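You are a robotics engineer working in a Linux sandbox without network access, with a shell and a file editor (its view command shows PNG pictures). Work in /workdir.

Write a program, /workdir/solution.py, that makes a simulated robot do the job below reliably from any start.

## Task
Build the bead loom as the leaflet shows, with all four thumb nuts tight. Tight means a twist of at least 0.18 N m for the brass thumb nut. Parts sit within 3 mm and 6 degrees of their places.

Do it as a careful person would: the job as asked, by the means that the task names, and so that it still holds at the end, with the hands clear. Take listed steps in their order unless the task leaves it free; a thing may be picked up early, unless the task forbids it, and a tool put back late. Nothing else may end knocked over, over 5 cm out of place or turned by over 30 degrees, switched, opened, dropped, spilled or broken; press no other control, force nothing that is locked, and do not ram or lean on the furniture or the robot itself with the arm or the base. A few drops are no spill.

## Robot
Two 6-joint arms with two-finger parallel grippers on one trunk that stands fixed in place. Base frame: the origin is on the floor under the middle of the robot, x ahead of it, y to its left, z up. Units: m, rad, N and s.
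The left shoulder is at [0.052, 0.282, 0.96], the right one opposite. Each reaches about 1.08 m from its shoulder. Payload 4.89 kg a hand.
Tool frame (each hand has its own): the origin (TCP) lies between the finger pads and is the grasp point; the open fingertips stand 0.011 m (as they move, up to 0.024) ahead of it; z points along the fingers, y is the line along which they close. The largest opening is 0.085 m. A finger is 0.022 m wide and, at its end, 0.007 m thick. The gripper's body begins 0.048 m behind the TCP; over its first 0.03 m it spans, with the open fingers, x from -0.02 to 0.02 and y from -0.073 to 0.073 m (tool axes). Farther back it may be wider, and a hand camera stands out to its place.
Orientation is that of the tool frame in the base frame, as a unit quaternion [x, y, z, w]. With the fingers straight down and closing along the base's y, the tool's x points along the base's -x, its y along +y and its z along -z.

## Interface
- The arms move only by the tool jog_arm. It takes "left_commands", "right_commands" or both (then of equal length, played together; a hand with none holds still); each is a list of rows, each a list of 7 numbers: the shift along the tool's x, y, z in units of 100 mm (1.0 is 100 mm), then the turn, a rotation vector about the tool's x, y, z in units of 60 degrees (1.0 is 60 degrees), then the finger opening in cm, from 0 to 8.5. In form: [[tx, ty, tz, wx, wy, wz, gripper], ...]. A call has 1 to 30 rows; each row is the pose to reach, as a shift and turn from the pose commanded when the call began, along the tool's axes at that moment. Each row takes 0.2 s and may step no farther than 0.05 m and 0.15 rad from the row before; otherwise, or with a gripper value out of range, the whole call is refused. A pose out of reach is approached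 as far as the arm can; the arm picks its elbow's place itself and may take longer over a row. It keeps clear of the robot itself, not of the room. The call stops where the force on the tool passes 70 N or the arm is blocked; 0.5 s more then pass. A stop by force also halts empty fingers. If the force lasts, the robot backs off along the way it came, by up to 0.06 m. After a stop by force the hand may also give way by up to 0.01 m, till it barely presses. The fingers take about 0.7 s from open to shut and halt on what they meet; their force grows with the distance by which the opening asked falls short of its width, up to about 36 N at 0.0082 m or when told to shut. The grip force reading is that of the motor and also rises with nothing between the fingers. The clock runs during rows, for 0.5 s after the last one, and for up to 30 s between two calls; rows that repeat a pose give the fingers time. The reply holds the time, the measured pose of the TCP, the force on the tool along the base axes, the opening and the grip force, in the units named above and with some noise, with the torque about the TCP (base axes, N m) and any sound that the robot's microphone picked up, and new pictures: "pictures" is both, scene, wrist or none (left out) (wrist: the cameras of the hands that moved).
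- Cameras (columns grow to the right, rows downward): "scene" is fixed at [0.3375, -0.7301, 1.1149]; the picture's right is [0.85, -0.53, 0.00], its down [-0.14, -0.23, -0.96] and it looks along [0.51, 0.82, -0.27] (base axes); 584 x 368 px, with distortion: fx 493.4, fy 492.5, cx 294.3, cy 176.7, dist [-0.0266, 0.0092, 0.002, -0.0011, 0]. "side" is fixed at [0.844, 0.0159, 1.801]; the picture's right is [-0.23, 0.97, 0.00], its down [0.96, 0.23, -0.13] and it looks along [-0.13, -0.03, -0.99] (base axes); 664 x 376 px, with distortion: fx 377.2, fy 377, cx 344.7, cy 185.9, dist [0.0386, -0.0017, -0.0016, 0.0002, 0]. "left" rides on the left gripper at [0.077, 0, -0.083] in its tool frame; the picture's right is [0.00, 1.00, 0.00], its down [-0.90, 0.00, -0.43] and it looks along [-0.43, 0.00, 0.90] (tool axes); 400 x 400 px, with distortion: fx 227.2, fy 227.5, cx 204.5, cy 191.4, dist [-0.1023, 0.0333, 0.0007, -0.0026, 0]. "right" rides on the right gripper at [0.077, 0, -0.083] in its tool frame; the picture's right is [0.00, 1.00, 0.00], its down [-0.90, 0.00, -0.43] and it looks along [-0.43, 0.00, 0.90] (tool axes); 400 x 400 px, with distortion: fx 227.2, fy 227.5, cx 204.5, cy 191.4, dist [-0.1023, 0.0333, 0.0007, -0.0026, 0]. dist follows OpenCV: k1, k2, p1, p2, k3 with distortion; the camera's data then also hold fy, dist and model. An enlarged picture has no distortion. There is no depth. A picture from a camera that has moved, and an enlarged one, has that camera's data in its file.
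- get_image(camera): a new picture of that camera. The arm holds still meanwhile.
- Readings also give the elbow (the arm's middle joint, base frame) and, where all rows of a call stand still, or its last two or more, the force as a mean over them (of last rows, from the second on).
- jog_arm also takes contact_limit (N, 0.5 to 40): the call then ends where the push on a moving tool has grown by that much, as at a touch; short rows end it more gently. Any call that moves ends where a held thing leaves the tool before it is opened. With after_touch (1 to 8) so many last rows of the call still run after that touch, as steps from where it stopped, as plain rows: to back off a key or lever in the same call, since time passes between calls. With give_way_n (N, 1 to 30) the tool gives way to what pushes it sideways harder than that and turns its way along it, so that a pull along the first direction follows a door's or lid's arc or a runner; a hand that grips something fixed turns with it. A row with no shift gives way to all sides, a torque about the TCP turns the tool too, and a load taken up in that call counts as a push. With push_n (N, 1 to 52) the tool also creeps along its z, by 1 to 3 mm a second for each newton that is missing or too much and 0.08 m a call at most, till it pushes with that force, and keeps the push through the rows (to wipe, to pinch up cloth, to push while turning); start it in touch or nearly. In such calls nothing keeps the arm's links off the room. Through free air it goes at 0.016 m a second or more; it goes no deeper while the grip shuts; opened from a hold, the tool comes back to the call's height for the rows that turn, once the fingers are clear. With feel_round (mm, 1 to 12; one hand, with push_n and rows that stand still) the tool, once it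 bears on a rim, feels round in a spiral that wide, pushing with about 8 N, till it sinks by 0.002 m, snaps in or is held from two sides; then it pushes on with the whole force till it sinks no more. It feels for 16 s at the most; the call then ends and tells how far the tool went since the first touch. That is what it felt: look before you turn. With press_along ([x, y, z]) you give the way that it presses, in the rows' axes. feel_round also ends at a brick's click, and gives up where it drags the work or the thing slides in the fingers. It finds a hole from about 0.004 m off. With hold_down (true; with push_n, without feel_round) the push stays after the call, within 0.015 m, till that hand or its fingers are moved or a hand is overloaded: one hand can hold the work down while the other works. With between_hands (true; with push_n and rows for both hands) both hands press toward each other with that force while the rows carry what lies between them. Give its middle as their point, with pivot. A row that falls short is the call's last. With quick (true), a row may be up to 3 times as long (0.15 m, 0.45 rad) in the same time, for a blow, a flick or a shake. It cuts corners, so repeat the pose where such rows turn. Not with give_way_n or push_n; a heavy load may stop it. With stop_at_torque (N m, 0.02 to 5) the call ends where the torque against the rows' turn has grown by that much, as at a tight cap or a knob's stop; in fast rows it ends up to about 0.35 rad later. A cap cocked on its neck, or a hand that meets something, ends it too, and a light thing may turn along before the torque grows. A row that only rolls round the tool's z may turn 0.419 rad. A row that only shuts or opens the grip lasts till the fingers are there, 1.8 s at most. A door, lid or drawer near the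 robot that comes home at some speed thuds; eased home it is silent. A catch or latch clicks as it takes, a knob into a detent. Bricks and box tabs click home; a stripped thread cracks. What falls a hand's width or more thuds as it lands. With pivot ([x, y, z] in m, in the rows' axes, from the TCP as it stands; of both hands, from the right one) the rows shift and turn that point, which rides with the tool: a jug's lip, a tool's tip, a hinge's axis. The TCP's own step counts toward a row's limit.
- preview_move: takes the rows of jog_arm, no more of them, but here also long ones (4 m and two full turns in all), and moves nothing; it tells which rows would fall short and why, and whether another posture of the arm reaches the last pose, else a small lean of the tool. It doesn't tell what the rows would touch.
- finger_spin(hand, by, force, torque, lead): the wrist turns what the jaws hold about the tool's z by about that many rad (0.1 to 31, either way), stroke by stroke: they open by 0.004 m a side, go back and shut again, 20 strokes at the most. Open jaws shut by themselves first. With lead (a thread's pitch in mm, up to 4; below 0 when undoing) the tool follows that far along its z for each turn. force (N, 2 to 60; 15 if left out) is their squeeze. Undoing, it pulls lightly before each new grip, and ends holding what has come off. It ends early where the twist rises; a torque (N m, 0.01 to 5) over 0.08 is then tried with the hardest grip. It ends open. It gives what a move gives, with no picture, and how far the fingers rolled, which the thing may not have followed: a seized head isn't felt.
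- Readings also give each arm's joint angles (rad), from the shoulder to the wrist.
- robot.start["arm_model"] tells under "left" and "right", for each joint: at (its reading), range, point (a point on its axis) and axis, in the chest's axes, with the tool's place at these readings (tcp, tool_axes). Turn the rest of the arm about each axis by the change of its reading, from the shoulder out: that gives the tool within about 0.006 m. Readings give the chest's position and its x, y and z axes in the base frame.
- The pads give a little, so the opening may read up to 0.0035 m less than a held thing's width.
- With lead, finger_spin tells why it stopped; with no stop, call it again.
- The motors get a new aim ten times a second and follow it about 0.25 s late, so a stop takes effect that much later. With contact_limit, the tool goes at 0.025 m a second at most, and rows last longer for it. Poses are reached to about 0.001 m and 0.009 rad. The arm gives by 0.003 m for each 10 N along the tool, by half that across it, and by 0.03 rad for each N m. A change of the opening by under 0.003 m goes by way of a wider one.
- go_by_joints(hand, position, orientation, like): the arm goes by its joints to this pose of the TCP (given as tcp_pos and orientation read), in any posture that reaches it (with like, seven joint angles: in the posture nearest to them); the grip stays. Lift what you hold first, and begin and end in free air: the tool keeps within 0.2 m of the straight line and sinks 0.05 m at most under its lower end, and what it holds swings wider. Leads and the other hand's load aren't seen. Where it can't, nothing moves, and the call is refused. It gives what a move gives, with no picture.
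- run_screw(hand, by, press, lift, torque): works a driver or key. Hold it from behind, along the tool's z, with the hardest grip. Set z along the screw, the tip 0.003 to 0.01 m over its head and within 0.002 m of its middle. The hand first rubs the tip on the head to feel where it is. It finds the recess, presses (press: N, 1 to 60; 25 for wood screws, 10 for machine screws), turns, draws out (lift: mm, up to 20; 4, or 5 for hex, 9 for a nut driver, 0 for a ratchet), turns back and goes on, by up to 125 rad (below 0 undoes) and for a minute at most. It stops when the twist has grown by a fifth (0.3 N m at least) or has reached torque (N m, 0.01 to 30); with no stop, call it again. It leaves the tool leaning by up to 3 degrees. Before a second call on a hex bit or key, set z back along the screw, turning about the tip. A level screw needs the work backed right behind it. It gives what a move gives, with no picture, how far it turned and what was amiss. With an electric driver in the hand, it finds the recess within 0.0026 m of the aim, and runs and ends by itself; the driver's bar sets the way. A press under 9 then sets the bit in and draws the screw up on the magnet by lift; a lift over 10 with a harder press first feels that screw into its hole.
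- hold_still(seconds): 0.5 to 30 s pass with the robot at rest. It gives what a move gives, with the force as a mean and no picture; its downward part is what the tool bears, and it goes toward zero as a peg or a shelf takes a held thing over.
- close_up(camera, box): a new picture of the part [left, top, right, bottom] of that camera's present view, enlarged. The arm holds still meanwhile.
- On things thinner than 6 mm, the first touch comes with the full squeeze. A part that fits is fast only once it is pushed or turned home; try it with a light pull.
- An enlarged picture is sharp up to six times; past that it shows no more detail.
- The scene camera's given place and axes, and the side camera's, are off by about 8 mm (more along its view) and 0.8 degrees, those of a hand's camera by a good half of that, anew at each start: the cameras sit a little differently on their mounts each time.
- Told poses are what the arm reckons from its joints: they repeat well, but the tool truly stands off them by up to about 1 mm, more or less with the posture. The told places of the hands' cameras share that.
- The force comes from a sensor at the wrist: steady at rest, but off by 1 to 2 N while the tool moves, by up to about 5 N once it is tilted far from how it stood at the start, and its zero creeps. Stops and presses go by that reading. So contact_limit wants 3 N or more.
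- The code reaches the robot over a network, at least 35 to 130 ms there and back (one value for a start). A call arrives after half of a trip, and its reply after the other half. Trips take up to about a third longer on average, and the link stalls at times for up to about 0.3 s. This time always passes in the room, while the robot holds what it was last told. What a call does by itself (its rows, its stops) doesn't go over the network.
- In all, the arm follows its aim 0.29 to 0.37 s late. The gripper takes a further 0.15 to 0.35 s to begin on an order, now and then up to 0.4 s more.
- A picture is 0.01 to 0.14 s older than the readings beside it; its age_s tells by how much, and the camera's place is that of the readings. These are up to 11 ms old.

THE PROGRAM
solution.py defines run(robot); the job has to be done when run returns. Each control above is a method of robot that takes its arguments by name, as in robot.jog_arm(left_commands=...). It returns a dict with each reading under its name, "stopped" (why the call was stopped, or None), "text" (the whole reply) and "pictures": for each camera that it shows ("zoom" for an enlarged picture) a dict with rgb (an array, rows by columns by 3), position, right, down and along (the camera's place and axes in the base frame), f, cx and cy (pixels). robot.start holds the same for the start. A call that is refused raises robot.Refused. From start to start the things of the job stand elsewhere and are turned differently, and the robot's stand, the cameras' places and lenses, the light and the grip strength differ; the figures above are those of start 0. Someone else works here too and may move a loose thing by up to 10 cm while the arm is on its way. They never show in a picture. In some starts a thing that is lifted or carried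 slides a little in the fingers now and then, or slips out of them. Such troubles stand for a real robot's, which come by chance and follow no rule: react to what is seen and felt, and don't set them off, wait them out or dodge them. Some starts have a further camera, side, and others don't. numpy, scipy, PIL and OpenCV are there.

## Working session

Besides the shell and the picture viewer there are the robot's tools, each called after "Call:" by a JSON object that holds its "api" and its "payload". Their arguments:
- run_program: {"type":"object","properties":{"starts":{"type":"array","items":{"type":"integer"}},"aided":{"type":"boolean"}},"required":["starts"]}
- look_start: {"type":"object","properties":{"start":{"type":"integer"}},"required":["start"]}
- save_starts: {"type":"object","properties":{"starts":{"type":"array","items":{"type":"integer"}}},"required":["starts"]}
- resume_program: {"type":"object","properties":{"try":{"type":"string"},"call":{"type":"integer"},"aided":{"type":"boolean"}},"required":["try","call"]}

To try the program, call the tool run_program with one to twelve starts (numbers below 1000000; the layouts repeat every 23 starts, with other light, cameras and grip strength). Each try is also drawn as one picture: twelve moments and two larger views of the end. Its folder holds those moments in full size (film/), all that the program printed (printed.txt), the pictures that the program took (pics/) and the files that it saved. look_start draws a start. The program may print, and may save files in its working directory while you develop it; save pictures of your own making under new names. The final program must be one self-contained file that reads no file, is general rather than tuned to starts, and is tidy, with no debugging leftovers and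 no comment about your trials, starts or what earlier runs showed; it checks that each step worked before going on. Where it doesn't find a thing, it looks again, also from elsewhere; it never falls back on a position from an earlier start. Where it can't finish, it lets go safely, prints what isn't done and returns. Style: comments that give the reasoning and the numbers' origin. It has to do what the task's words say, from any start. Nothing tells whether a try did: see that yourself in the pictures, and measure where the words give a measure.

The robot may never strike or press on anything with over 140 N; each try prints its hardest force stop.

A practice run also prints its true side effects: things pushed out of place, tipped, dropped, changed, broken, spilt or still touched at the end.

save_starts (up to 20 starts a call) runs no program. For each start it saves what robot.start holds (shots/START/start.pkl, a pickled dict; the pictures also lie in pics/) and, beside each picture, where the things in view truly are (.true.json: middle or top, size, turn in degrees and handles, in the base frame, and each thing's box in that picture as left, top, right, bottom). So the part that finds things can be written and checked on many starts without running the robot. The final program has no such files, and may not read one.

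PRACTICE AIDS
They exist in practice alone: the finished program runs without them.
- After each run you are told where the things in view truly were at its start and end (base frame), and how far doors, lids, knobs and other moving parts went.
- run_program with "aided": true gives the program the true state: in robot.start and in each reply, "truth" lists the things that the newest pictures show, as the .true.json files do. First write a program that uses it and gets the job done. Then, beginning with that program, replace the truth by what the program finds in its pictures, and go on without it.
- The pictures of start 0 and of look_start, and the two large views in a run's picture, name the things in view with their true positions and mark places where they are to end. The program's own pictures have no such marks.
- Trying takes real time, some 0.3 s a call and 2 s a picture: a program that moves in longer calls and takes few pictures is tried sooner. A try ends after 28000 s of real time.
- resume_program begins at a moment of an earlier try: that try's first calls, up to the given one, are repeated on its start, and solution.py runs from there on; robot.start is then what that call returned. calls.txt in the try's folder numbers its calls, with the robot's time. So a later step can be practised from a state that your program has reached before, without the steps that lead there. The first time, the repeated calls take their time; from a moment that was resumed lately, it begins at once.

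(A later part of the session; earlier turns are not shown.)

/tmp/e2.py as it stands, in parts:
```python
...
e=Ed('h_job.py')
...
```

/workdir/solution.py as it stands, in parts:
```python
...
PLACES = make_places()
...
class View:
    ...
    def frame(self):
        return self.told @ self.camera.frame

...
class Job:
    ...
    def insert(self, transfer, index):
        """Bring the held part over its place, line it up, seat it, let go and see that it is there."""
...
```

Call:
{"api": "run_program", "payload": {"starts": [1152,1155,1157,1159,1160,1163,1164,1165,1166,1167,1171,1172]}}

```text
start 1152: the program ran to its end; ended at 742 s after 315 calls; force stops 0; side effects: none; picture: runs/046_start1152/film.png
truly, at the start (base frame, m): bead loom base middle [0.672, 0.566, 0.792], turned -45.0 degrees; teal bead dish middle [0.52, 0.52, 0.759], turned -45.0 degrees; notched loom side middle [0.491, 0.654, 0.775], turned 45.0 degrees; loom cap rail middle [0.76, 0.386, 0.762], turned 45.0 degrees; warp roller middle [0.46, 0.791, 0.766], turned -45.0 degrees; coil bar middle [0.895, 0.357, 0.766], turned -45.0 degrees; notched loom side middle [0.387, 0.659, 0.775], turned 45.0 degrees; loom cap rail middle [0.795, 0.35, 0.762], turned 45.0 degrees; warp roller middle [0.365, 0.696, 0.766], turned -45.0 degrees; coil bar middle [0.8, 0.261, 0.766], turned -45.0 degrees; brass thumb nut middle [0.669, 0.355, 0.757], turned -149.0 degrees; brass thumb nut middle [0.573, 0.296, 0.747], turned 41.0 degrees; brass thumb nut middle [0.467, 0.409, 0.747], turned 29.0 degrees; brass thumb nut middle [0.799, 0.195, 0.757], turned 78.0 degrees; blue bead board middle [0.626, 0.52, 0.753], turned -45.0 degrees; bead loom leaflet middle [0.777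, 0.763, 0.873], turned -47.0 degrees
truly, at the end (base frame, m): bead loom base middle [0.673, 0.566, 0.792], turned -45.0 degrees; teal bead dish middle [0.674, 0.566, 0.776], turned -45.0 degrees; notched loom side middle [0.645, 0.537, 0.792], turned -45.0 degrees; loom cap rail middle [0.702, 0.594, 0.821], turned -45.0 degrees; warp roller middle [0.594, 0.645, 0.791], turned -45.0 degrees; coil bar middle [0.617, 0.623, 0.811], turned -45.0 degrees; notched loom side middle [0.702, 0.594, 0.792], turned -45.0 degrees; loom cap rail middle [0.646, 0.537, 0.821], turned -45.0 degrees; warp roller middle [0.753, 0.486, 0.791], turned -45.0 degrees; coil bar middle [0.73, 0.51, 0.811], turned -45.0 degrees; brass thumb nut middle [0.666, 0.629, 0.833], turned 36.0 degrees; brass thumb nut middle [0.737, 0.558, 0.833], turned -172.0 degrees; brass thumb nut middle [0.68, 0.502, 0.833], turned 150.0 degrees; brass thumb nut middle [0.61, 0.573, 0.833], turned -112.0 degrees; blue bead board middle [0.626, 0.52, 0.753], turned -45.0 degrees
The loom is built and all four nuts are tight.

start 1155: the program ran to its end; ended at 1166 s after 541 calls; force stops 0; side effects: none; picture: runs/046_start1155/film.png
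truly, at the start (base frame, m): bead loom base middle [0.925, -0.025, 0.792], turned -90.0 degrees; teal bead dish middle [0.678, -0.109, 0.755], turned -88.0 degrees; notched loom side middle [0.86, 0.165, 0.775], turned 0.0 degrees; loom cap rail middle [0.86, -0.215, 0.762], turned 0.0 degrees; warp roller middle [0.935, 0.284, 0.766], turned -90.0 degrees; coil bar middle [0.935, -0.331, 0.766], turned -90.0 degrees; notched loom side middle [0.913, 0.386, 0.748], turned 173.0 degrees; loom cap rail middle [0.86, -0.265, 0.762], turned 0.0 degrees; warp roller middle [0.8, 0.284, 0.766], turned -90.0 degrees; coil bar middle [0.8, -0.331, 0.766], turned -90.0 degrees; brass thumb nut middle [0.739, -0.371, 0.757], turned 146.0 degrees; brass thumb nut middle [0.818, -0.096, 0.757], turned 141.0 degrees; brass thumb nut middle [0.685, 0.134, 0.749], turned -81.0 degrees; brass thumb nut middle [0.837, -0.039, 0.757], turned -26.0 degrees
truly, at the end (base frame, m): bead loom base middle [0.804, -0.02, 0.792], turned -89.0 degrees; teal bead dish middle [0.804, -0.02, 0.776], turned -88.0 degrees; notched loom side middle [0.845, -0.019, 0.792], turned -89.0 degrees; loom cap rail middle [0.765, -0.021, 0.821], turned 91.0 degrees; warp roller middle [0.802, 0.091, 0.791], turned -88.0 degrees; coil bar middle [0.807, -0.1, 0.811], turned -88.0 degrees; notched loom side middle [0.765, -0.021, 0.792], turned 91.0 degrees; loom cap rail middle [0.844, -0.018, 0.821], turned 92.0 degrees; warp roller middle [0.808, -0.133, 0.791], turned -88.0 degrees; coil bar middle [0.803, 0.059, 0.811], turned -89.0 degrees; brass thumb nut middle [0.763, 0.029, 0.833], turned -37.0 degrees; brass thumb nut middle [0.846, -0.069, 0.833], turned -69.0 degrees; brass thumb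 nut middle [0.766, -0.071, 0.833], turned 36.0 degrees; brass thumb nut middle [0.843, 0.031, 0.833], turned -14.0 degrees
Trouble: the right arm was stopped (stopped in row 8 (right hand): the held thing left the tool; the commanded pose is now the measured one).
Trouble: the right arm was stopped (stopped in row 2 (right hand): the held thing left the tool; the commanded pose is now the measured one).
Trouble: the nut has tilted in the fingers.
The loom is built and all four nuts are tight.

start 1157: the program ran to its end; ended at 865 s after 374 calls; force stops 0; side effects: none; picture: runs/046_start1157/film.png
truly, at the start (base frame, m): bead loom base middle [0.925, 0.025, 0.792], turned -90.0 degrees; teal bead dish middle [0.791, 0.117, 0.759], turned 151.0 degrees; notched loom side middle [0.86, 0.215, 0.775], turned 0.0 degrees; loom cap rail middle [0.86, -0.165, 0.762], turned 0.0 degrees; warp roller middle [0.935, 0.334, 0.766], turned -90.0 degrees; coil bar middle [0.935, -0.281, 0.766], turned -90.0 degrees; notched loom side middle [0.86, 0.27, 0.775], turned 0.0 degrees; loom cap rail middle [0.86, -0.215, 0.762], turned 0.0 degrees; warp roller middle [0.8, 0.334, 0.766], turned -90.0 degrees; coil bar middle [0.8, -0.281, 0.766], turned -90.0 degrees; brass thumb nut middle [0.688, 0.11, 0.752], turned 64.0 degrees; brass thumb nut middle [0.733, 0.038, 0.757], turned -80.0 degrees; brass thumb nut middle [0.687, -0.222, 0.752], turned -98.0 degrees; brass thumb nut middle [0.68, 0.19, 0.747], turned 92.0 degrees; blue bead board middle [0.86, 0.025, 0.753], turned -90.0 degrees
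truly, at the end (base frame, m): bead loom base middle [0.814, 0.001, 0.792], turned -91.0 degrees; teal bead dish middle [0.813, 0.002, 0.776], turned 89.0 degrees; notched loom side middle [0.774, 0.002, 0.792], turned -91.0 degrees; loom cap rail middle [0.773, 0.002, 0.821], turned 89.0 degrees; warp roller middle [0.817, 0.113, 0.791], turned -91.0 degrees; coil bar middle [0.816, 0.081, 0.811], turned -92.0 degrees; notched loom side middle [0.854, 0.001, 0.792], turned -92.0 degrees; loom cap rail middle [0.854, 0.001, 0.821], turned 89.0 degrees; warp roller middle [0.812, -0.111, 0.791], turned -91.0 degrees; coil bar middle [0.812, -0.078, 0.811], turned -91.0 degrees; brass thumb nut middle [0.773, -0.048, 0.833], turned 161.0 degrees; brass thumb nut middle [0.853, -0.05, 0.833], turned 80.0 degrees; brass thumb nut middle [0.775, 0.052, 0.833], turned 80.0 degrees; brass thumb nut middle [0.855, 0.05, 0.833], turned -140.0 degrees
The loom is built and all four nuts are tight.

start 1159: the program ran to its end; ended at 1140 s after 512 calls; force stops 0; side effects: none; picture: runs/046_start1159/film.png
truly, at the start (base frame, m): bead loom base middle [0.925, 0.075, 0.792], turned -90.0 degrees; teal bead dish middle [0.734, 0.177, 0.759], turned 35.0 degrees; notched loom side middle [0.86, 0.265, 0.775], turned 0.0 degrees; loom cap rail middle [0.86, -0.115, 0.762], turned 0.0 degrees; warp roller middle [0.935, 0.384, 0.766], turned -90.0 degrees; coil bar middle [0.935, -0.231, 0.766], turned -90.0 degrees; notched loom side middle [0.781, 0.466, 0.748], turned -180.0 degrees; loom cap rail middle [0.86, -0.165, 0.762], turned 0.0 degrees; warp roller middle [0.8, 0.384, 0.766], turned -90.0 degrees; coil bar middle [0.8, -0.231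, 0.766], turned -90.0 degrees; brass thumb nut middle [0.874, 0.339, 0.757], turned 111.0 degrees; brass thumb nut middle [0.686, -0.093, 0.751], turned -98.0 degrees; brass thumb nut middle [0.701, -0.25, 0.757], turned -162.0 degrees; brass thumb nut middle [0.707, -0.004, 0.757], turned -115.0 degrees; blue bead board middle [0.86, 0.075, 0.753], turned -90.0 degrees
truly, at the end (base frame, m): bead loom base middle [0.775, 0.067, 0.792], turned -92.0 degrees; teal bead dish middle [0.776, 0.067, 0.776], turned -92.0 degrees; notched loom side middle [0.816, 0.065, 0.792], turned -92.0 degrees; loom cap rail middle [0.736, 0.069, 0.821], turned 88.0 degrees; warp roller middle [0.78, 0.178, 0.791], turned -92.0 degrees; coil bar middle [0.774, -0.013, 0.811], turned -92.0 degrees; notched loom side middle [0.736, 0.068, 0.792], turned 88.0 degrees; loom cap rail middle [0.816, 0.066, 0.821], turned 88.0 degrees; warp roller middle [0.772, -0.045, 0.791], turned -92.0 degrees; coil bar middle [0.779, 0.146, 0.811], turned -92.0 degrees; brass thumb nut middle [0.817, 0.116, 0.833], turned -129.0 degrees; brass thumb nut middle [0.737, 0.118, 0.833], turned 112.0 degrees; brass thumb nut middle [0.734, 0.018, 0.833], turned 3.0 degrees; brass thumb nut middle [0.814, 0.016, 0.833], turned 11.0 degrees
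Trouble: the left arm was stopped (stopped in row 9 (left hand): the held thing left the tool; the commanded pose is now the measured one).
Trouble: the dish is not where it was expected.
The loom is built and all four nuts are tight.

start 1160: the program ran to its end; ended at 1125 s after 467 calls; force stops 0; side effects: none; picture: runs/046_start1160/film.png
truly, at the start (base frame, m): bead loom base middle [0.925, -0.025, 0.792], turned -90.0 degrees; teal bead dish middle [0.816, 0.068, 0.759], turned -76.0 degrees; notched loom side middle [0.86, 0.165, 0.775], turned 0.0 degrees; loom cap rail middle [0.86, -0.215, 0.762], turned 0.0 degrees; warp roller middle [0.935, 0.284, 0.766], turned -90.0 degrees; coil bar middle [0.935, -0.331, 0.766], turned -90.0 degrees; notched loom side middle [0.86, 0.22, 0.775], turned 0.0 degrees; loom cap rail middle [0.86, -0.265, 0.762], turned 0.0 degrees; warp roller middle [0.8, 0.284, 0.766], turned -90.0 degrees; coil bar middle [0.8, -0.331, 0.766], turned -90.0 degrees; brass thumb nut middle [0.686, -0.256, 0.75], turned 158.0 degrees; brass thumb nut middle [0.722, -0.084, 0.757], turned -114.0 degrees; brass thumb nut middle [0.756, -0.366, 0.757], turned -98.0 degrees; brass thumb nut middle [0.823, -0.028, 0.757], turned -177.0 degrees
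truly, at the end (base frame, m): bead loom base middle [0.804, -0.016, 0.792], turned -94.0 degrees; teal bead dish middle [0.803, -0.015, 0.776], turned -93.0 degrees; notched loom side middle [0.764, -0.014, 0.792], turned -93.0 degrees; loom cap rail middle [0.764, -0.014, 0.821], turned 87.0 degrees; warp roller middle [0.811, 0.096, 0.791], turned -93.0 degrees; coil bar middle [0.81, 0.064, 0.811], turned -93.0 degrees; notched loom side middle [0.844, -0.018, 0.792], turned -93.0 degrees; loom cap rail middle [0.844, -0.019, 0.821], turned 87.0 degrees; warp roller middle [0.798, -0.128, 0.791], turned -93.0 degrees; coil bar middle [0.8, -0.095, 0.811], turned -93.0 degrees; brass thumb nut middle [0.761, -0.063, 0.833], turned -42.0 degrees; brass thumb nut middle [0.841, -0.068, 0.833], turned 77.0 degrees; brass thumb nut middle [0.768, 0.037, 0.833], turned 29.0 degrees; brass thumb nut middle [0.847, 0.032, 0.833], turned -41.0 degrees
Trouble: the dish is not where it was expected.
Trouble: the base is not where it was expected.
The loom is built and all four nuts are tight.

start 1163: the program ran to its end; ended at 905 s after 394 calls; force stops 0; side effects: none; picture: runs/046_start1163/film.png
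truly, at the start (base frame, m): bead loom base middle [0.906, 0.138, 0.792], turned 92.0 degrees; teal bead dish middle [0.785, 0.2, 0.759], turned -90.0 degrees; notched loom side middle [0.698, 0.353, 0.775], turned 96.0 degrees; loom cap rail middle [0.86, -0.065, 0.762], turned 0.0 degrees; warp roller middle [0.935, 0.434, 0.766], turned -90.0 degrees; coil bar middle [0.935, -0.181, 0.766], turned -90.0 degrees; notched loom side middle [0.98, 0.515, 0.748], turned 174.0 degrees; loom cap rail middle [0.86, -0.115, 0.762], turned 0.0 degrees; warp roller middle [0.8, 0.434, 0.766], turned -90.0 degrees; coil bar middle [0.8, -0.181, 0.766], turned -90.0 degrees; brass thumb nut middle [0.707, 0.032, 0.757], turned 159.0 degrees; brass thumb nut middle [0.938, -0.253, 0.747], turned 164.0 degrees; brass thumb nut middle [0.771, 0.317, 0.757], turned 96.0 degrees; brass thumb nut middle [0.754, 0.091, 0.757], turned -126.0 degrees
truly, at the end (base frame, m): bead loom base middle [0.753, 0.103, 0.792], turned 90.0 degrees; teal bead dish middle [0.753, 0.102, 0.776], turned -90.0 degrees; notched loom side middle [0.794, 0.103, 0.792], turned 90.0 degrees; loom cap rail middle [0.714, 0.102, 0.821], turned 90.0 degrees; warp roller middle [0.755, -0.009, 0.791], turned -89.0 degrees; coil bar middle [0.754, 0.183, 0.811], turned -90.0 degrees; notched loom side middle [0.713, 0.103, 0.792], turned 91.0 degrees; loom cap rail middle [0.794, 0.104, 0.821], turned 90.0 degrees; warp roller middle [0.753, 0.215, 0.791], turned -89.0 degrees; coil bar middle [0.755, 0.023, 0.811], turned -89.0 degrees; brass thumb nut middle [0.794, 0.053, 0.833], turned -64.0 degrees; brass thumb nut middle [0.713, 0.153, 0.833], turned -113.0 degrees; brass thumb nut middle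 [0.793, 0.153, 0.833], turned -136.0 degrees; brass thumb nut middle [0.714, 0.053, 0.833], turned 8.0 degrees
The loom is built and all four nuts are tight.

start 1164: the program ran to its end; ended at 908 s after 395 calls; force stops 0; side effects: none; picture: runs/046_start1164/film.png
truly, at the start (base frame, m): bead loom base middle [0.875, 0.125, 0.792], turned -90.0 degrees; teal bead dish middle [0.726, 0.016, 0.759], turned -132.0 degrees; notched loom side middle [0.81, 0.315, 0.775], turned 0.0 degrees; loom cap rail middle [0.81, -0.065, 0.762], turned 0.0 degrees; warp roller middle [0.885, 0.434, 0.766], turned -90.0 degrees; coil bar middle [0.885, -0.181, 0.766], turned -90.0 degrees; notched loom side middle [0.81, 0.37, 0.775], turned 0.0 degrees; loom cap rail middle [0.81, -0.115, 0.762], turned 0.0 degrees; warp roller middle [0.75, 0.434, 0.766], turned -90.0 degrees; coil bar middle [0.75, -0.181, 0.766], turned -90.0 degrees; brass thumb nut middle [0.635, 0.108, 0.749], turned 60.0 degrees; brass thumb nut middle [0.711, 0.109, 0.757], turned -62.0 degrees; brass thumb nut middle [0.792, -0.267, 0.747], turned 107.0 degrees; brass thumb nut middle [0.678, 0.254, 0.757], turned -179.0 degrees; blue bead board middle [0.81, 0.125, 0.753], turned -90.0 degrees
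truly, at the end (base frame, m): bead loom base middle [0.745, 0.116, 0.792], turned -90.0 degrees; teal bead dish middle [0.746, 0.115, 0.776], turned -90.0 degrees; notched loom side middle [0.785, 0.115, 0.792], turned -90.0 degrees; loom cap rail middle [0.705, 0.116, 0.821], turned 90.0 degrees; warp roller middle [0.745, 0.003, 0.791], turned -90.0 degrees; coil bar middle [0.745, 0.195, 0.811], turned -90.0 degrees; notched loom side middle [0.705, 0.115, 0.792], turned -90.0 degrees; loom cap rail middle [0.785, 0.115, 0.821], turned 90.0 degrees; warp roller middle [0.746, 0.227, 0.791], turned -90.0 degrees; coil bar middle [0.745, 0.036, 0.811], turned -90.0 degrees; brass thumb nut middle [0.705, 0.166, 0.833], turned -172.0 degrees; brass thumb nut middle [0.785, 0.166, 0.833], turned 82.0 degrees; brass thumb nut middle [0.705, 0.066, 0.833], turned -28.0 degrees; brass thumb nut middle [0.785, 0.066, 0.833], turned -67.0 degrees
The loom is built and all four nuts are tight.

start 1165: the program ran to its end; ended at 791 s after 358 calls; force stops 0; side effects: none; picture: runs/046_start1165/film.png
truly, at the start (base frame, m): bead loom base middle [0.875, -0.025, 0.792], turned -90.0 degrees; teal bead dish middle [0.735, 0.05, 0.759], turned -90.0 degrees; notched loom side middle [0.81, 0.165, 0.775], turned 0.0 degrees; loom cap rail middle [0.81, -0.215, 0.762], turned 0.0 degrees; warp roller middle [0.885, 0.284, 0.766], turned -90.0 degrees; coil bar middle [0.885, -0.331, 0.766], turned -90.0 degrees; notched loom side middle [0.931, 0.368, 0.765], turned -17.0 degrees; loom cap rail middle [0.81, -0.265, 0.762], turned 0.0 degrees; warp roller middle [0.75, 0.284, 0.766], turned -90.0 degrees; coil bar middle [0.75, -0.331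, 0.766], turned -90.0 degrees; brass thumb nut middle [0.691, -0.14, 0.757], turned -14.0 degrees; brass thumb nut middle [0.637, -0.261, 0.751], turned 84.0 degrees; brass thumb nut middle [0.662, 0.075, 0.757], turned -173.0 degrees; brass thumb nut middle [0.617, 0.036, 0.747], turned 121.0 degrees; blue bead board middle [0.81, -0.025, 0.753], turned -90.0 degrees
truly, at the end (base frame, m): bead loom base middle [0.805, -0.019, 0.792], turned -91.0 degrees; teal bead dish middle [0.806, -0.019, 0.776], turned -91.0 degrees; notched loom side middle [0.845, -0.02, 0.792], turned -91.0 degrees; loom cap rail middle [0.765, -0.019, 0.821], turned 89.0 degrees; warp roller middle [0.808, 0.093, 0.791], turned -91.0 degrees; coil bar middle [0.808, 0.061, 0.811], turned -91.0 degrees; notched loom side middle [0.765, -0.019, 0.792], turned -91.0 degrees; loom cap rail middle [0.845, -0.02, 0.821], turned 89.0 degrees; warp roller middle [0.804, -0.132, 0.791], turned -91.0 degrees; coil bar middle [0.804, -0.099, 0.811], turned -91.0 degrees; brass thumb nut middle [0.845, 0.03, 0.833], turned 142.0 degrees; brass thumb nut middle [0.764, -0.069, 0.833], turned -130.0 degrees; brass thumb nut middle [0.844, -0.07, 0.833], turned -56.0 degrees; brass thumb nut middle [0.765, 0.031, 0.833], turned -96.0 degrees
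The loom is built and all four nuts are tight.

start 1166: the program ran to its end; ended at 981 s after 414 calls; force stops 0; side effects: none; picture: runs/046_start1166/film.png
truly, at the start (base frame, m): bead loom base middle [0.875, -0.025, 0.792], turned -90.0 degrees; teal bead dish middle [0.656, -0.131, 0.759], turned 69.0 degrees; notched loom side middle [0.81, 0.165, 0.775], turned 0.0 degrees; loom cap rail middle [0.81, -0.215, 0.762], turned 0.0 degrees; warp roller middle [0.885, 0.284, 0.766], turned -90.0 degrees; coil bar middle [0.885, -0.331, 0.766], turned -90.0 degrees; notched loom side middle [0.757, 0.355, 0.765], turned 179.0 degrees; loom cap rail middle [0.81, -0.265, 0.762], turned 0.0 degrees; warp roller middle [0.75, 0.284, 0.766], turned -90.0 degrees; coil bar middle [0.75, -0.331, 0.766], turned -90.0 degrees; brass thumb nut middle [0.756, -0.107, 0.757], turned -3.0 degrees; brass thumb nut middle [0.625, -0.029, 0.747], turned 21.0 degrees; brass thumb nut middle [0.653, -0.32, 0.757], turned 53.0 degrees; brass thumb nut middle [0.632, 0.02, 0.749], turned 67.0 degrees
truly, at the end (base frame, m): bead loom base middle [0.805, -0.02, 0.792], turned -91.0 degrees; teal bead dish middle [0.806, -0.02, 0.776], turned 89.0 degrees; notched loom side middle [0.765, -0.019, 0.792], turned -91.0 degrees; loom cap rail middle [0.765, -0.019, 0.821], turned 89.0 degrees; warp roller middle [0.808, 0.092, 0.791], turned -92.0 degrees; coil bar middle [0.808, 0.06, 0.811], turned -92.0 degrees; notched loom side middle [0.845, -0.021, 0.792], turned 89.0 degrees; loom cap rail middle [0.845, -0.02, 0.821], turned 88.0 degrees; warp roller middle [0.804, -0.132, 0.791], turned -92.0 degrees; coil bar middle [0.804, -0.1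, 0.811], turned -91.0 degrees; brass thumb nut middle [0.846, 0.029, 0.833], turned 126.0 degrees; brass thumb nut middle [0.766, 0.031, 0.833], turned 150.0 degrees; brass thumb nut middle [0.844, -0.071, 0.833], turned -154.0 degrees; brass thumb nut middle [0.764, -0.069, 0.833], turned 98.0 degrees
Trouble: the nut is not where it was expected.
Trouble: the fingers did not close squarely on the nut.
The loom is built and all four nuts are tight.

start 1167: the program ran to its end; ended at 803 s after 343 calls; force stops 0; side effects: none; picture: runs/046_start1167/film.png
truly, at the start (base frame, m): bead loom base middle [0.875, 0.075, 0.792], turned -90.0 degrees; teal bead dish middle [0.699, 0.455, 0.755], turned -172.0 degrees; notched loom side middle [0.81, 0.265, 0.775], turned 0.0 degrees; loom cap rail middle [0.81, -0.115, 0.762], turned 0.0 degrees; warp roller middle [0.885, 0.384, 0.766], turned -90.0 degrees; coil bar middle [0.885, -0.231, 0.766], turned -90.0 degrees; notched loom side middle [0.81, 0.32, 0.775], turned 0.0 degrees; loom cap rail middle [0.81, -0.165, 0.762], turned 0.0 degrees; warp roller middle [0.75, 0.384, 0.766], turned -90.0 degrees; coil bar middle [0.75, -0.231, 0.766], turned -90.0 degrees; brass thumb nut middle [0.736, 0.229, 0.757], turned 17.0 degrees; brass thumb nut middle [0.767, -0.3, 0.747], turned -22.0 degrees; brass thumb nut middle [0.79, 0.156, 0.757], turned -2.0 degrees; brass thumb nut middle [0.637, 0.286, 0.751], turned 156.0 degrees; blue bead board middle [0.81, 0.075, 0.753], turned -90.0 degrees
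truly, at the end (base frame, m): bead loom base middle [0.786, 0.055, 0.792], turned -89.0 degrees; teal bead dish middle [0.787, 0.055, 0.776], turned 90.0 degrees; notched loom side middle [0.826, 0.055, 0.792], turned -89.0 degrees; loom cap rail middle [0.747, 0.054, 0.821], turned 91.0 degrees; warp roller middle [0.789, -0.057, 0.791], turned -89.0 degrees; coil bar middle [0.788, -0.025, 0.811], turned -89.0 degrees; notched loom side middle [0.747, 0.054, 0.792], turned -89.0 degrees; loom cap rail middle [0.827, 0.056, 0.821], turned 91.0 degrees; warp roller middle [0.786, 0.166, 0.791], turned -89.0 degrees; coil bar middle [0.786, 0.134, 0.811], turned -89.0 degrees; brass thumb nut middle [0.825, 0.105, 0.833], turned 176.0 degrees; brass thumb nut middle [0.747, 0.004, 0.833], turned -130.0 degrees; brass thumb nut middle [0.827, 0.005, 0.833], turned 131.0 degrees; brass thumb nut middle [0.745, 0.104, 0.833], turned -69.0 degrees
The loom is built and all four nuts are tight.

start 1171: the program ran to its end; ended at 908 s after 403 calls; force stops 0; side effects: none; picture: runs/046_start1171/film.png
truly, at the start (base frame, m): bead loom base middle [0.875, -0.025, 0.792], turned -90.0 degrees; teal bead dish middle [0.745, 0.057, 0.759], turned -112.0 degrees; notched loom side middle [0.81, 0.165, 0.775], turned 0.0 degrees; loom cap rail middle [0.81, -0.215, 0.762], turned 0.0 degrees; warp roller middle [0.885, 0.284, 0.766], turned -90.0 degrees; coil bar middle [0.885, -0.331, 0.766], turned -90.0 degrees; notched loom side middle [0.833, 0.199, 0.775], turned 1.0 degrees; loom cap rail middle [0.81, -0.265, 0.762], turned 0.0 degrees; warp roller middle [0.75, 0.284, 0.766], turned -90.0 degrees; coil bar middle [0.75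, -0.331, 0.766], turned -90.0 degrees; brass thumb nut middle [0.7, -0.096, 0.757], turned -14.0 degrees; brass thumb nut middle [0.636, -0.183, 0.751], turned -102.0 degrees; brass thumb nut middle [0.923, -0.407, 0.747], turned 11.0 degrees; brass thumb nut middle [0.636, -0.03, 0.75], turned 130.0 degrees; blue bead board middle [0.81, -0.025, 0.753], turned -90.0 degrees
truly, at the end (base frame, m): bead loom base middle [0.804, -0.018, 0.792], turned -90.0 degrees; teal bead dish middle [0.805, -0.019, 0.776], turned -91.0 degrees; notched loom side middle [0.845, -0.018, 0.792], turned -90.0 degrees; loom cap rail middle [0.765, -0.018, 0.822], turned 90.0 degrees; warp roller middle [0.804, 0.093, 0.791], turned -90.0 degrees; coil bar middle [0.804, 0.061, 0.811], turned -90.0 degrees; notched loom side middle [0.764, -0.018, 0.792], turned -90.0 degrees; loom cap rail middle [0.844, -0.018, 0.821], turned 90.0 degrees; warp roller middle [0.804, -0.131, 0.791], turned -90.0 degrees; coil bar middle [0.804, -0.098, 0.811], turned -90.0 degrees; brass thumb nut middle [0.845, 0.032, 0.833], turned 131.0 degrees; brass thumb nut middle [0.764, -0.068, 0.833], turned 78.0 degrees; brass thumb nut middle [0.844, -0.068, 0.833], turned -105.0 degrees; brass thumb nut middle [0.765, 0.032, 0.833], turned 0.0 degrees
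The loom is built and all four nuts are tight.

start 1172: the program ran to its end; ended at 939 s after 417 calls; force stops 0; side effects: none; picture: runs/046_start1172/film.png
truly, at the start (base frame, m): bead loom base middle [0.925, -0.025, 0.792], turned -90.0 degrees; teal bead dish middle [0.767, 0.003, 0.759], turned 1.0 degrees; notched loom side middle [0.86, 0.165, 0.775], turned 0.0 degrees; loom cap rail middle [0.86, -0.215, 0.762], turned 0.0 degrees; warp roller middle [0.935, 0.284, 0.766], turned -90.0 degrees; coil bar middle [0.935, -0.331, 0.766], turned -90.0 degrees; notched loom side middle [0.945, 0.377, 0.765], turned -2.0 degrees; loom cap rail middle [0.86, -0.265, 0.762], turned 0.0 degrees; warp roller middle [0.8, 0.284, 0.766], turned -90.0 degrees; coil bar middle [0.8, -0.331, 0.766], turned -90.0 degrees; brass thumb nut middle [0.679, -0.154, 0.747], turned 96.0 degrees; brass thumb nut middle [0.752, -0.402, 0.747], turned -10.0 degrees; brass thumb nut middle [0.687, 0.173, 0.751], turned -23.0 degrees; brass thumb nut middle [0.687, -0.318, 0.751], turned -116.0 degrees
truly, at the end (base frame, m): bead loom base middle [0.805, -0.019, 0.792], turned -89.0 degrees; teal bead dish middle [0.805, -0.018, 0.776], turned -89.0 degrees; notched loom side middle [0.765, -0.019, 0.792], turned -89.0 degrees; loom cap rail middle [0.764, -0.018, 0.821], turned 91.0 degrees; warp roller middle [0.806, -0.13, 0.791], turned -89.0 degrees; coil bar middle [0.803, 0.061, 0.811], turned -89.0 degrees; notched loom side middle [0.845, -0.018, 0.792], turned -89.0 degrees; loom cap rail middle [0.844, -0.017, 0.821], turned 91.0 degrees; warp roller middle [0.803, 0.093, 0.791], turned -90.0 degrees; coil bar middle [0.805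, -0.098, 0.811], turned -89.0 degrees; brass thumb nut middle [0.844, 0.032, 0.833], turned -145.0 degrees; brass thumb nut middle [0.845, -0.068, 0.833], turned -130.0 degrees; brass thumb nut middle [0.764, 0.031, 0.833], turned 108.0 degrees; brass thumb nut middle [0.765, -0.069, 0.833], turned 20.0 degrees
The loom is built and all four nuts are tight.
```

```bash
cd /workdir; cmp solution.py dev/solution_046.py && cmp solution.py runs/046_start1155/solution.py && echo "final file = tested file"; cat > /tmp/chk.py <<'E'
import numpy as np, sys
sys.path.insert(0,'/workdir')
from solution import PLACES
from scipy.optimize import linear_sum_assignment
# x, y (mm), turn: base; dish, side, rail, roller, coil, side, rail, roller, coil, 4 nuts
D={1152:"673 566 -45;674 566 -45;645 537 -45;702 594 -45;594 645 -45;617 623 -45;702 594 -45;646 537 -45;753 486 -45;730 510 -45;666 629 0;737 558 0;680 502 0;610 573 0",
1155:"804 -20 -89;804 -20 -88;845 -19 -89;765 -21 91;802 91 -88;807 -100 -88;765 -21 91;844 -18 92;808 -133 -88;803 59 -89;763 29 0;846 -69 0;766 -71 0;843 31 0",
1157:"814 1 -91;813 2 89;774 2 -91;773 2 89;817 113 -91;816 81 -92;854 1 -92;854 1 89;812 -111 -91;812 -78 -91;773 -48 0;853 -50 0;775 52 0;855 50 0",
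1159:"775 67 -92;776 67 -92;816 65 -92;736 69 88;780 178 -92;774 -13 -92;736 68 88;816 66 88;772 -45 -92;779 146 -92;817 116 0;737 118 0;734 18 0;814 16 0",
1160:"804 -16 -94;803 -15 -93;764 -14 -93;764 -14 87;811 96 -93;810 64 -93;844 -18 -93;844 -19 87;798 -128 -93;800 -95 -93;761 -63 0;841 -68 0;768 37 0;847 32 0",
1163:"753 103 90;753 102 -90;794 103 90;714 102 90;755 -9 -89;754 183 -90;713 103 91;794 104 90;753 215 -89;755 23 -89;794 53 0;713 153 0;793 153 0;714 53 0",
1164:"745 116 -90;746 115 -90;785 115 -90;705 116 90;745 3 -90;745 195 -90;705 115 -90;785 115 90;746 227 -90;745 36 -90;705 166 0;785 166 0;705 66 0;785 66 0",
1165:"805 -19 -91;806 -19 -91;845 -20 -91;765 -19 89;808 93 -91;808 61 -91;765 -19 -91;845 -20 89;804 -132 -91;804 -99 -91;845 30 0;764 -69 0;844 -70 0;765 31 0",
1166:"805 -20 -91;806 -20 89;765 -19 -91;765 -19 89;808 92 -92;808 60 -92;845 -21 89;845 -20 88;804 -132 -92;804 -100 -91;846 29 0;766 31 0;844 -71 0;764 -69 0",
1167:"786 55 -89;787 55 90;826 55 -89;747 54 91;789 -57 -89;788 -25 -89;747 54 -89;827 56 91;786 166 -89;786 134 -89;825 105 0;747 4 0;827 5 0;745 104 0",
1171:"804 -18 -90;805 -19 -91;845 -18 -90;765 -18 90;804 93 -90;804 61 -90;764 -18 -90;844 -18 90;804 -131 -90;804 -98 -90;845 32 0;764 -68 0;844 -68 0;765 32 0",
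1172:"805 -19 -89;805 -18 -89;765 -19 -89;764 -18 91;806 -130 -89;803 61 -89;845 -18 -89;844 -17 91;803 93 -90;805 -98 -89;844 32 0;845 -68 0;764 31 0;765 -69 0"}
names=['dish']+['side','rail','roller','coil bar']*2+['nut']*4
for k,s in D.items():
    v=np.array([r.split() for r in s.split(';')],float); b=v[0]; a=np.radians(b[2])
    loc=(v[1:,:2]-b[:2])@np.array([[np.cos(a),-np.sin(a)],[np.sin(a),np.cos(a)]])
    C=np.array([[np.linalg.norm(l-p.frame[:2,3]*1000)+1e3*(p.shape.name!=n) for p in PLACES] for l,n in zip(loc,names)])
    i,j=linear_sum_assignment(C); e=C[i,j]
    print(k,'worst %.1f mm (%s), dish %.1f mm, worst turn %.0f deg'%(e.max(),names[e.argmax()],e[0],np.abs((v[1:10,2]-b[2]+90)%180-90).max()))
E
python3 /tmp/chk.py
python3 - <<'E'
from PIL import Image
import glob
fs=sorted(glob.glob('/workdir/runs/046_*/film.png')); print(Image.open(fs[0]).size)
E
grep -n -i "start [0-9]\|todo\|debug\|open(\|pickle\|truth" solution.py
```

```text
final file = tested file
1152 worst 1.5 mm (rail), dish 1.0 mm, worst turn 0 deg
1155 worst 2.3 mm (roller), dish 0.0 mm, worst turn 1 deg
1157 worst 1.4 mm (dish), dish 1.4 mm, worst turn 1 deg
1159 worst 1.8 mm (coil bar), dish 1.0 mm, worst turn 0 deg
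1160 worst 1.8 mm (roller), dish 1.4 mm, worst turn 1 deg
1163 worst 2.0 mm (roller), dish 1.0 mm, worst turn 1 deg
1164 worst 1.4 mm (roller), dish 1.4 mm, worst turn 0 deg
1165 worst 1.6 mm (coil bar), dish 1.0 mm, worst turn 0 deg
1166 worst 1.6 mm (coil bar), dish 1.0 mm, worst turn 1 deg
1167 worst 2.2 mm (roller), dish 1.0 mm, worst turn 1 deg
1171 worst 1.4 mm (dish), dish 1.4 mm, worst turn 1 deg
1172 worst 2.0 mm (rail), dish 1.0 mm, worst turn 1 deg
(1280, 1000)
```

View /workdir/runs/046_start1155/film.png

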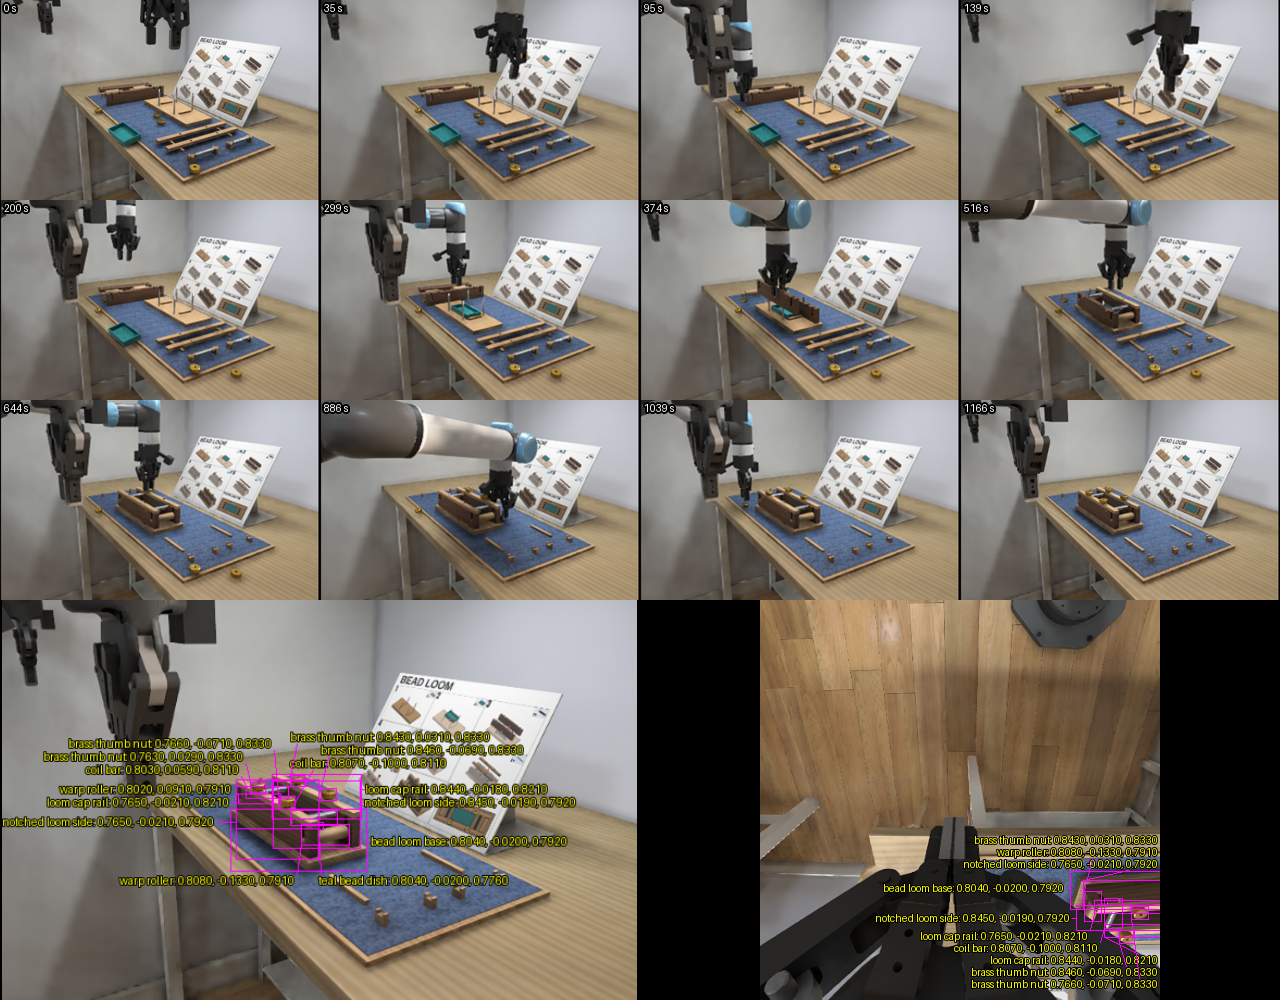

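```bash
cd /workdir; for d in runs/0[0-4]*; do n=$(basename $d); case $n in 03[5-7]*|04[2456]*) continue;; esac; echo "$n | $(tail -1 $d/printed.txt 2>/dev/null | cut -c1-90)"; done | tail -60; echo; grep -L "all four nuts are tight" runs/03[5-7]*/printed.txt runs/04[246]*/printed.txt
```

```text
012_start5 | wall 7372 7417 ['left', 'right']
012_start7 | wall 7324 7374 ['left', 'right']
012_start9 | wall 7324 7372 ['left', 'right']
013_start0 | 0.0 None (np.float64(0.0008784910347467697), np.float64(0.004704155427273276)) (np.float64
014_start18 | t 0.0 calls 18 cpu 1
014_start2 | t 0.0 calls 18 cpu 1
014_start3 | t 0.0 calls 18 cpu 1
014_start6 | t 0.0 calls 18 cpu 1
015_start18 | t 321.6 calls 163 cpu 47
015_start2 | t 163.8 calls 85 cpu 14
015_start3 | t 201.4 calls 105 cpu 16
015_start6 | t 266.1 calls 128 cpu 49
016_start13 | t 1093.7 calls 493 cpu 30
016_start3 | t 929.3 calls 447 cpu 23
016_start7 | t 1129.2 calls 530 cpu 56
016_start9 | t 989.1 calls 544 cpu 66
017_start0 | t 830.6 calls 420 cpu 160
017_start11 | t 1404.7 calls 839 cpu 47
017_start12 | t 4011.9 calls 2019 cpu 94
017_start17 | t 1853.6 calls 980 cpu 74
017_start2 | t 1487.8 calls 849 cpu 39
017_start5 | t 1297.1 calls 604 cpu 41
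018_start0 | t 823.6 calls 359 cpu 24
018_start1 | t 796.6 calls 336 cpu 20
018_start4 | t 2031.1 calls 1006 cpu 257
019_start10 | t 549.0 calls 256 cpu 124
019_start6 | t 829.3 calls 407 cpu 128
019_start8 | t 582.4 calls 278 cpu 115
020_start6 | t 882.1 calls 50 cpu 14
021_start8 | t 654.5 calls 117 cpu 82
022_start10 | t 740.5 calls 107 cpu 56
023_start14 | t 1413.8 calls 674 cpu 203
023_start15 | t 894.8 calls 463 cpu 125
023_start16 | t 665.7 calls 319 cpu 131
023_start18 | t 1737.6 calls 769 cpu 268
024_start14 | t 1687.0 calls 150 cpu 78
025_start14 | t 1791.6 calls 162 cpu 50
026_start15 | t 1377.3 calls 287 cpu 152
027_start16 | t 542.8 calls 36 cpu 33
028_start15 | t 726.6 calls 48 cpu 15
029_start60 | t 901.2 calls 390 cpu 49
029_start61 | t 1019.2 calls 441 cpu 80
029_start62 | t 880.5 calls 382 cpu 52
029_start64 | t 898.0 calls 375 cpu 38
029_start65 | t 947.4 calls 413 cpu 61
030_start62 | 13 j -2.012 Tz 0.12 [('base', -93.0), (' nut', -135.0)]
031_start62 | 15 t 934.1 j 0.096 Tz 0.08 z 0.8549 w 0.0256 [('base', -93.0, 0.792), (' nut', -133.0, 0.8
032_start60 | out of reach
033_start60 | [63.0]
034_start49 | t 763.7 calls 347 cpu 33
034_start52 | t 1190.8 calls 559 cpu 95
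034_start53 | t 901.6 calls 413 cpu 43
034_start55 | t 1068.0 calls 454 cpu 79
034_start58 | t 1104.0 calls 491 cpu 62
034_start59 | t 1267.5 calls 551 cpu 136
038_start252 | left_elbow: [0.369
039_start239 | left joints allow a turn about the tool's z of [2.618, -3.316]
041_start239 | t 1058.4 calls 500 cpu 75
041_start252 | t 1033.0 calls 448 cpu 69
043_start939 | right_joint angles: [-0.34, -0.23, 0.0, 2.119,

runs/037_start239/printed.txt
runs/037_start252/printed.txt
runs/042_start932/printed.txt
runs/042_start939/printed.txt
```

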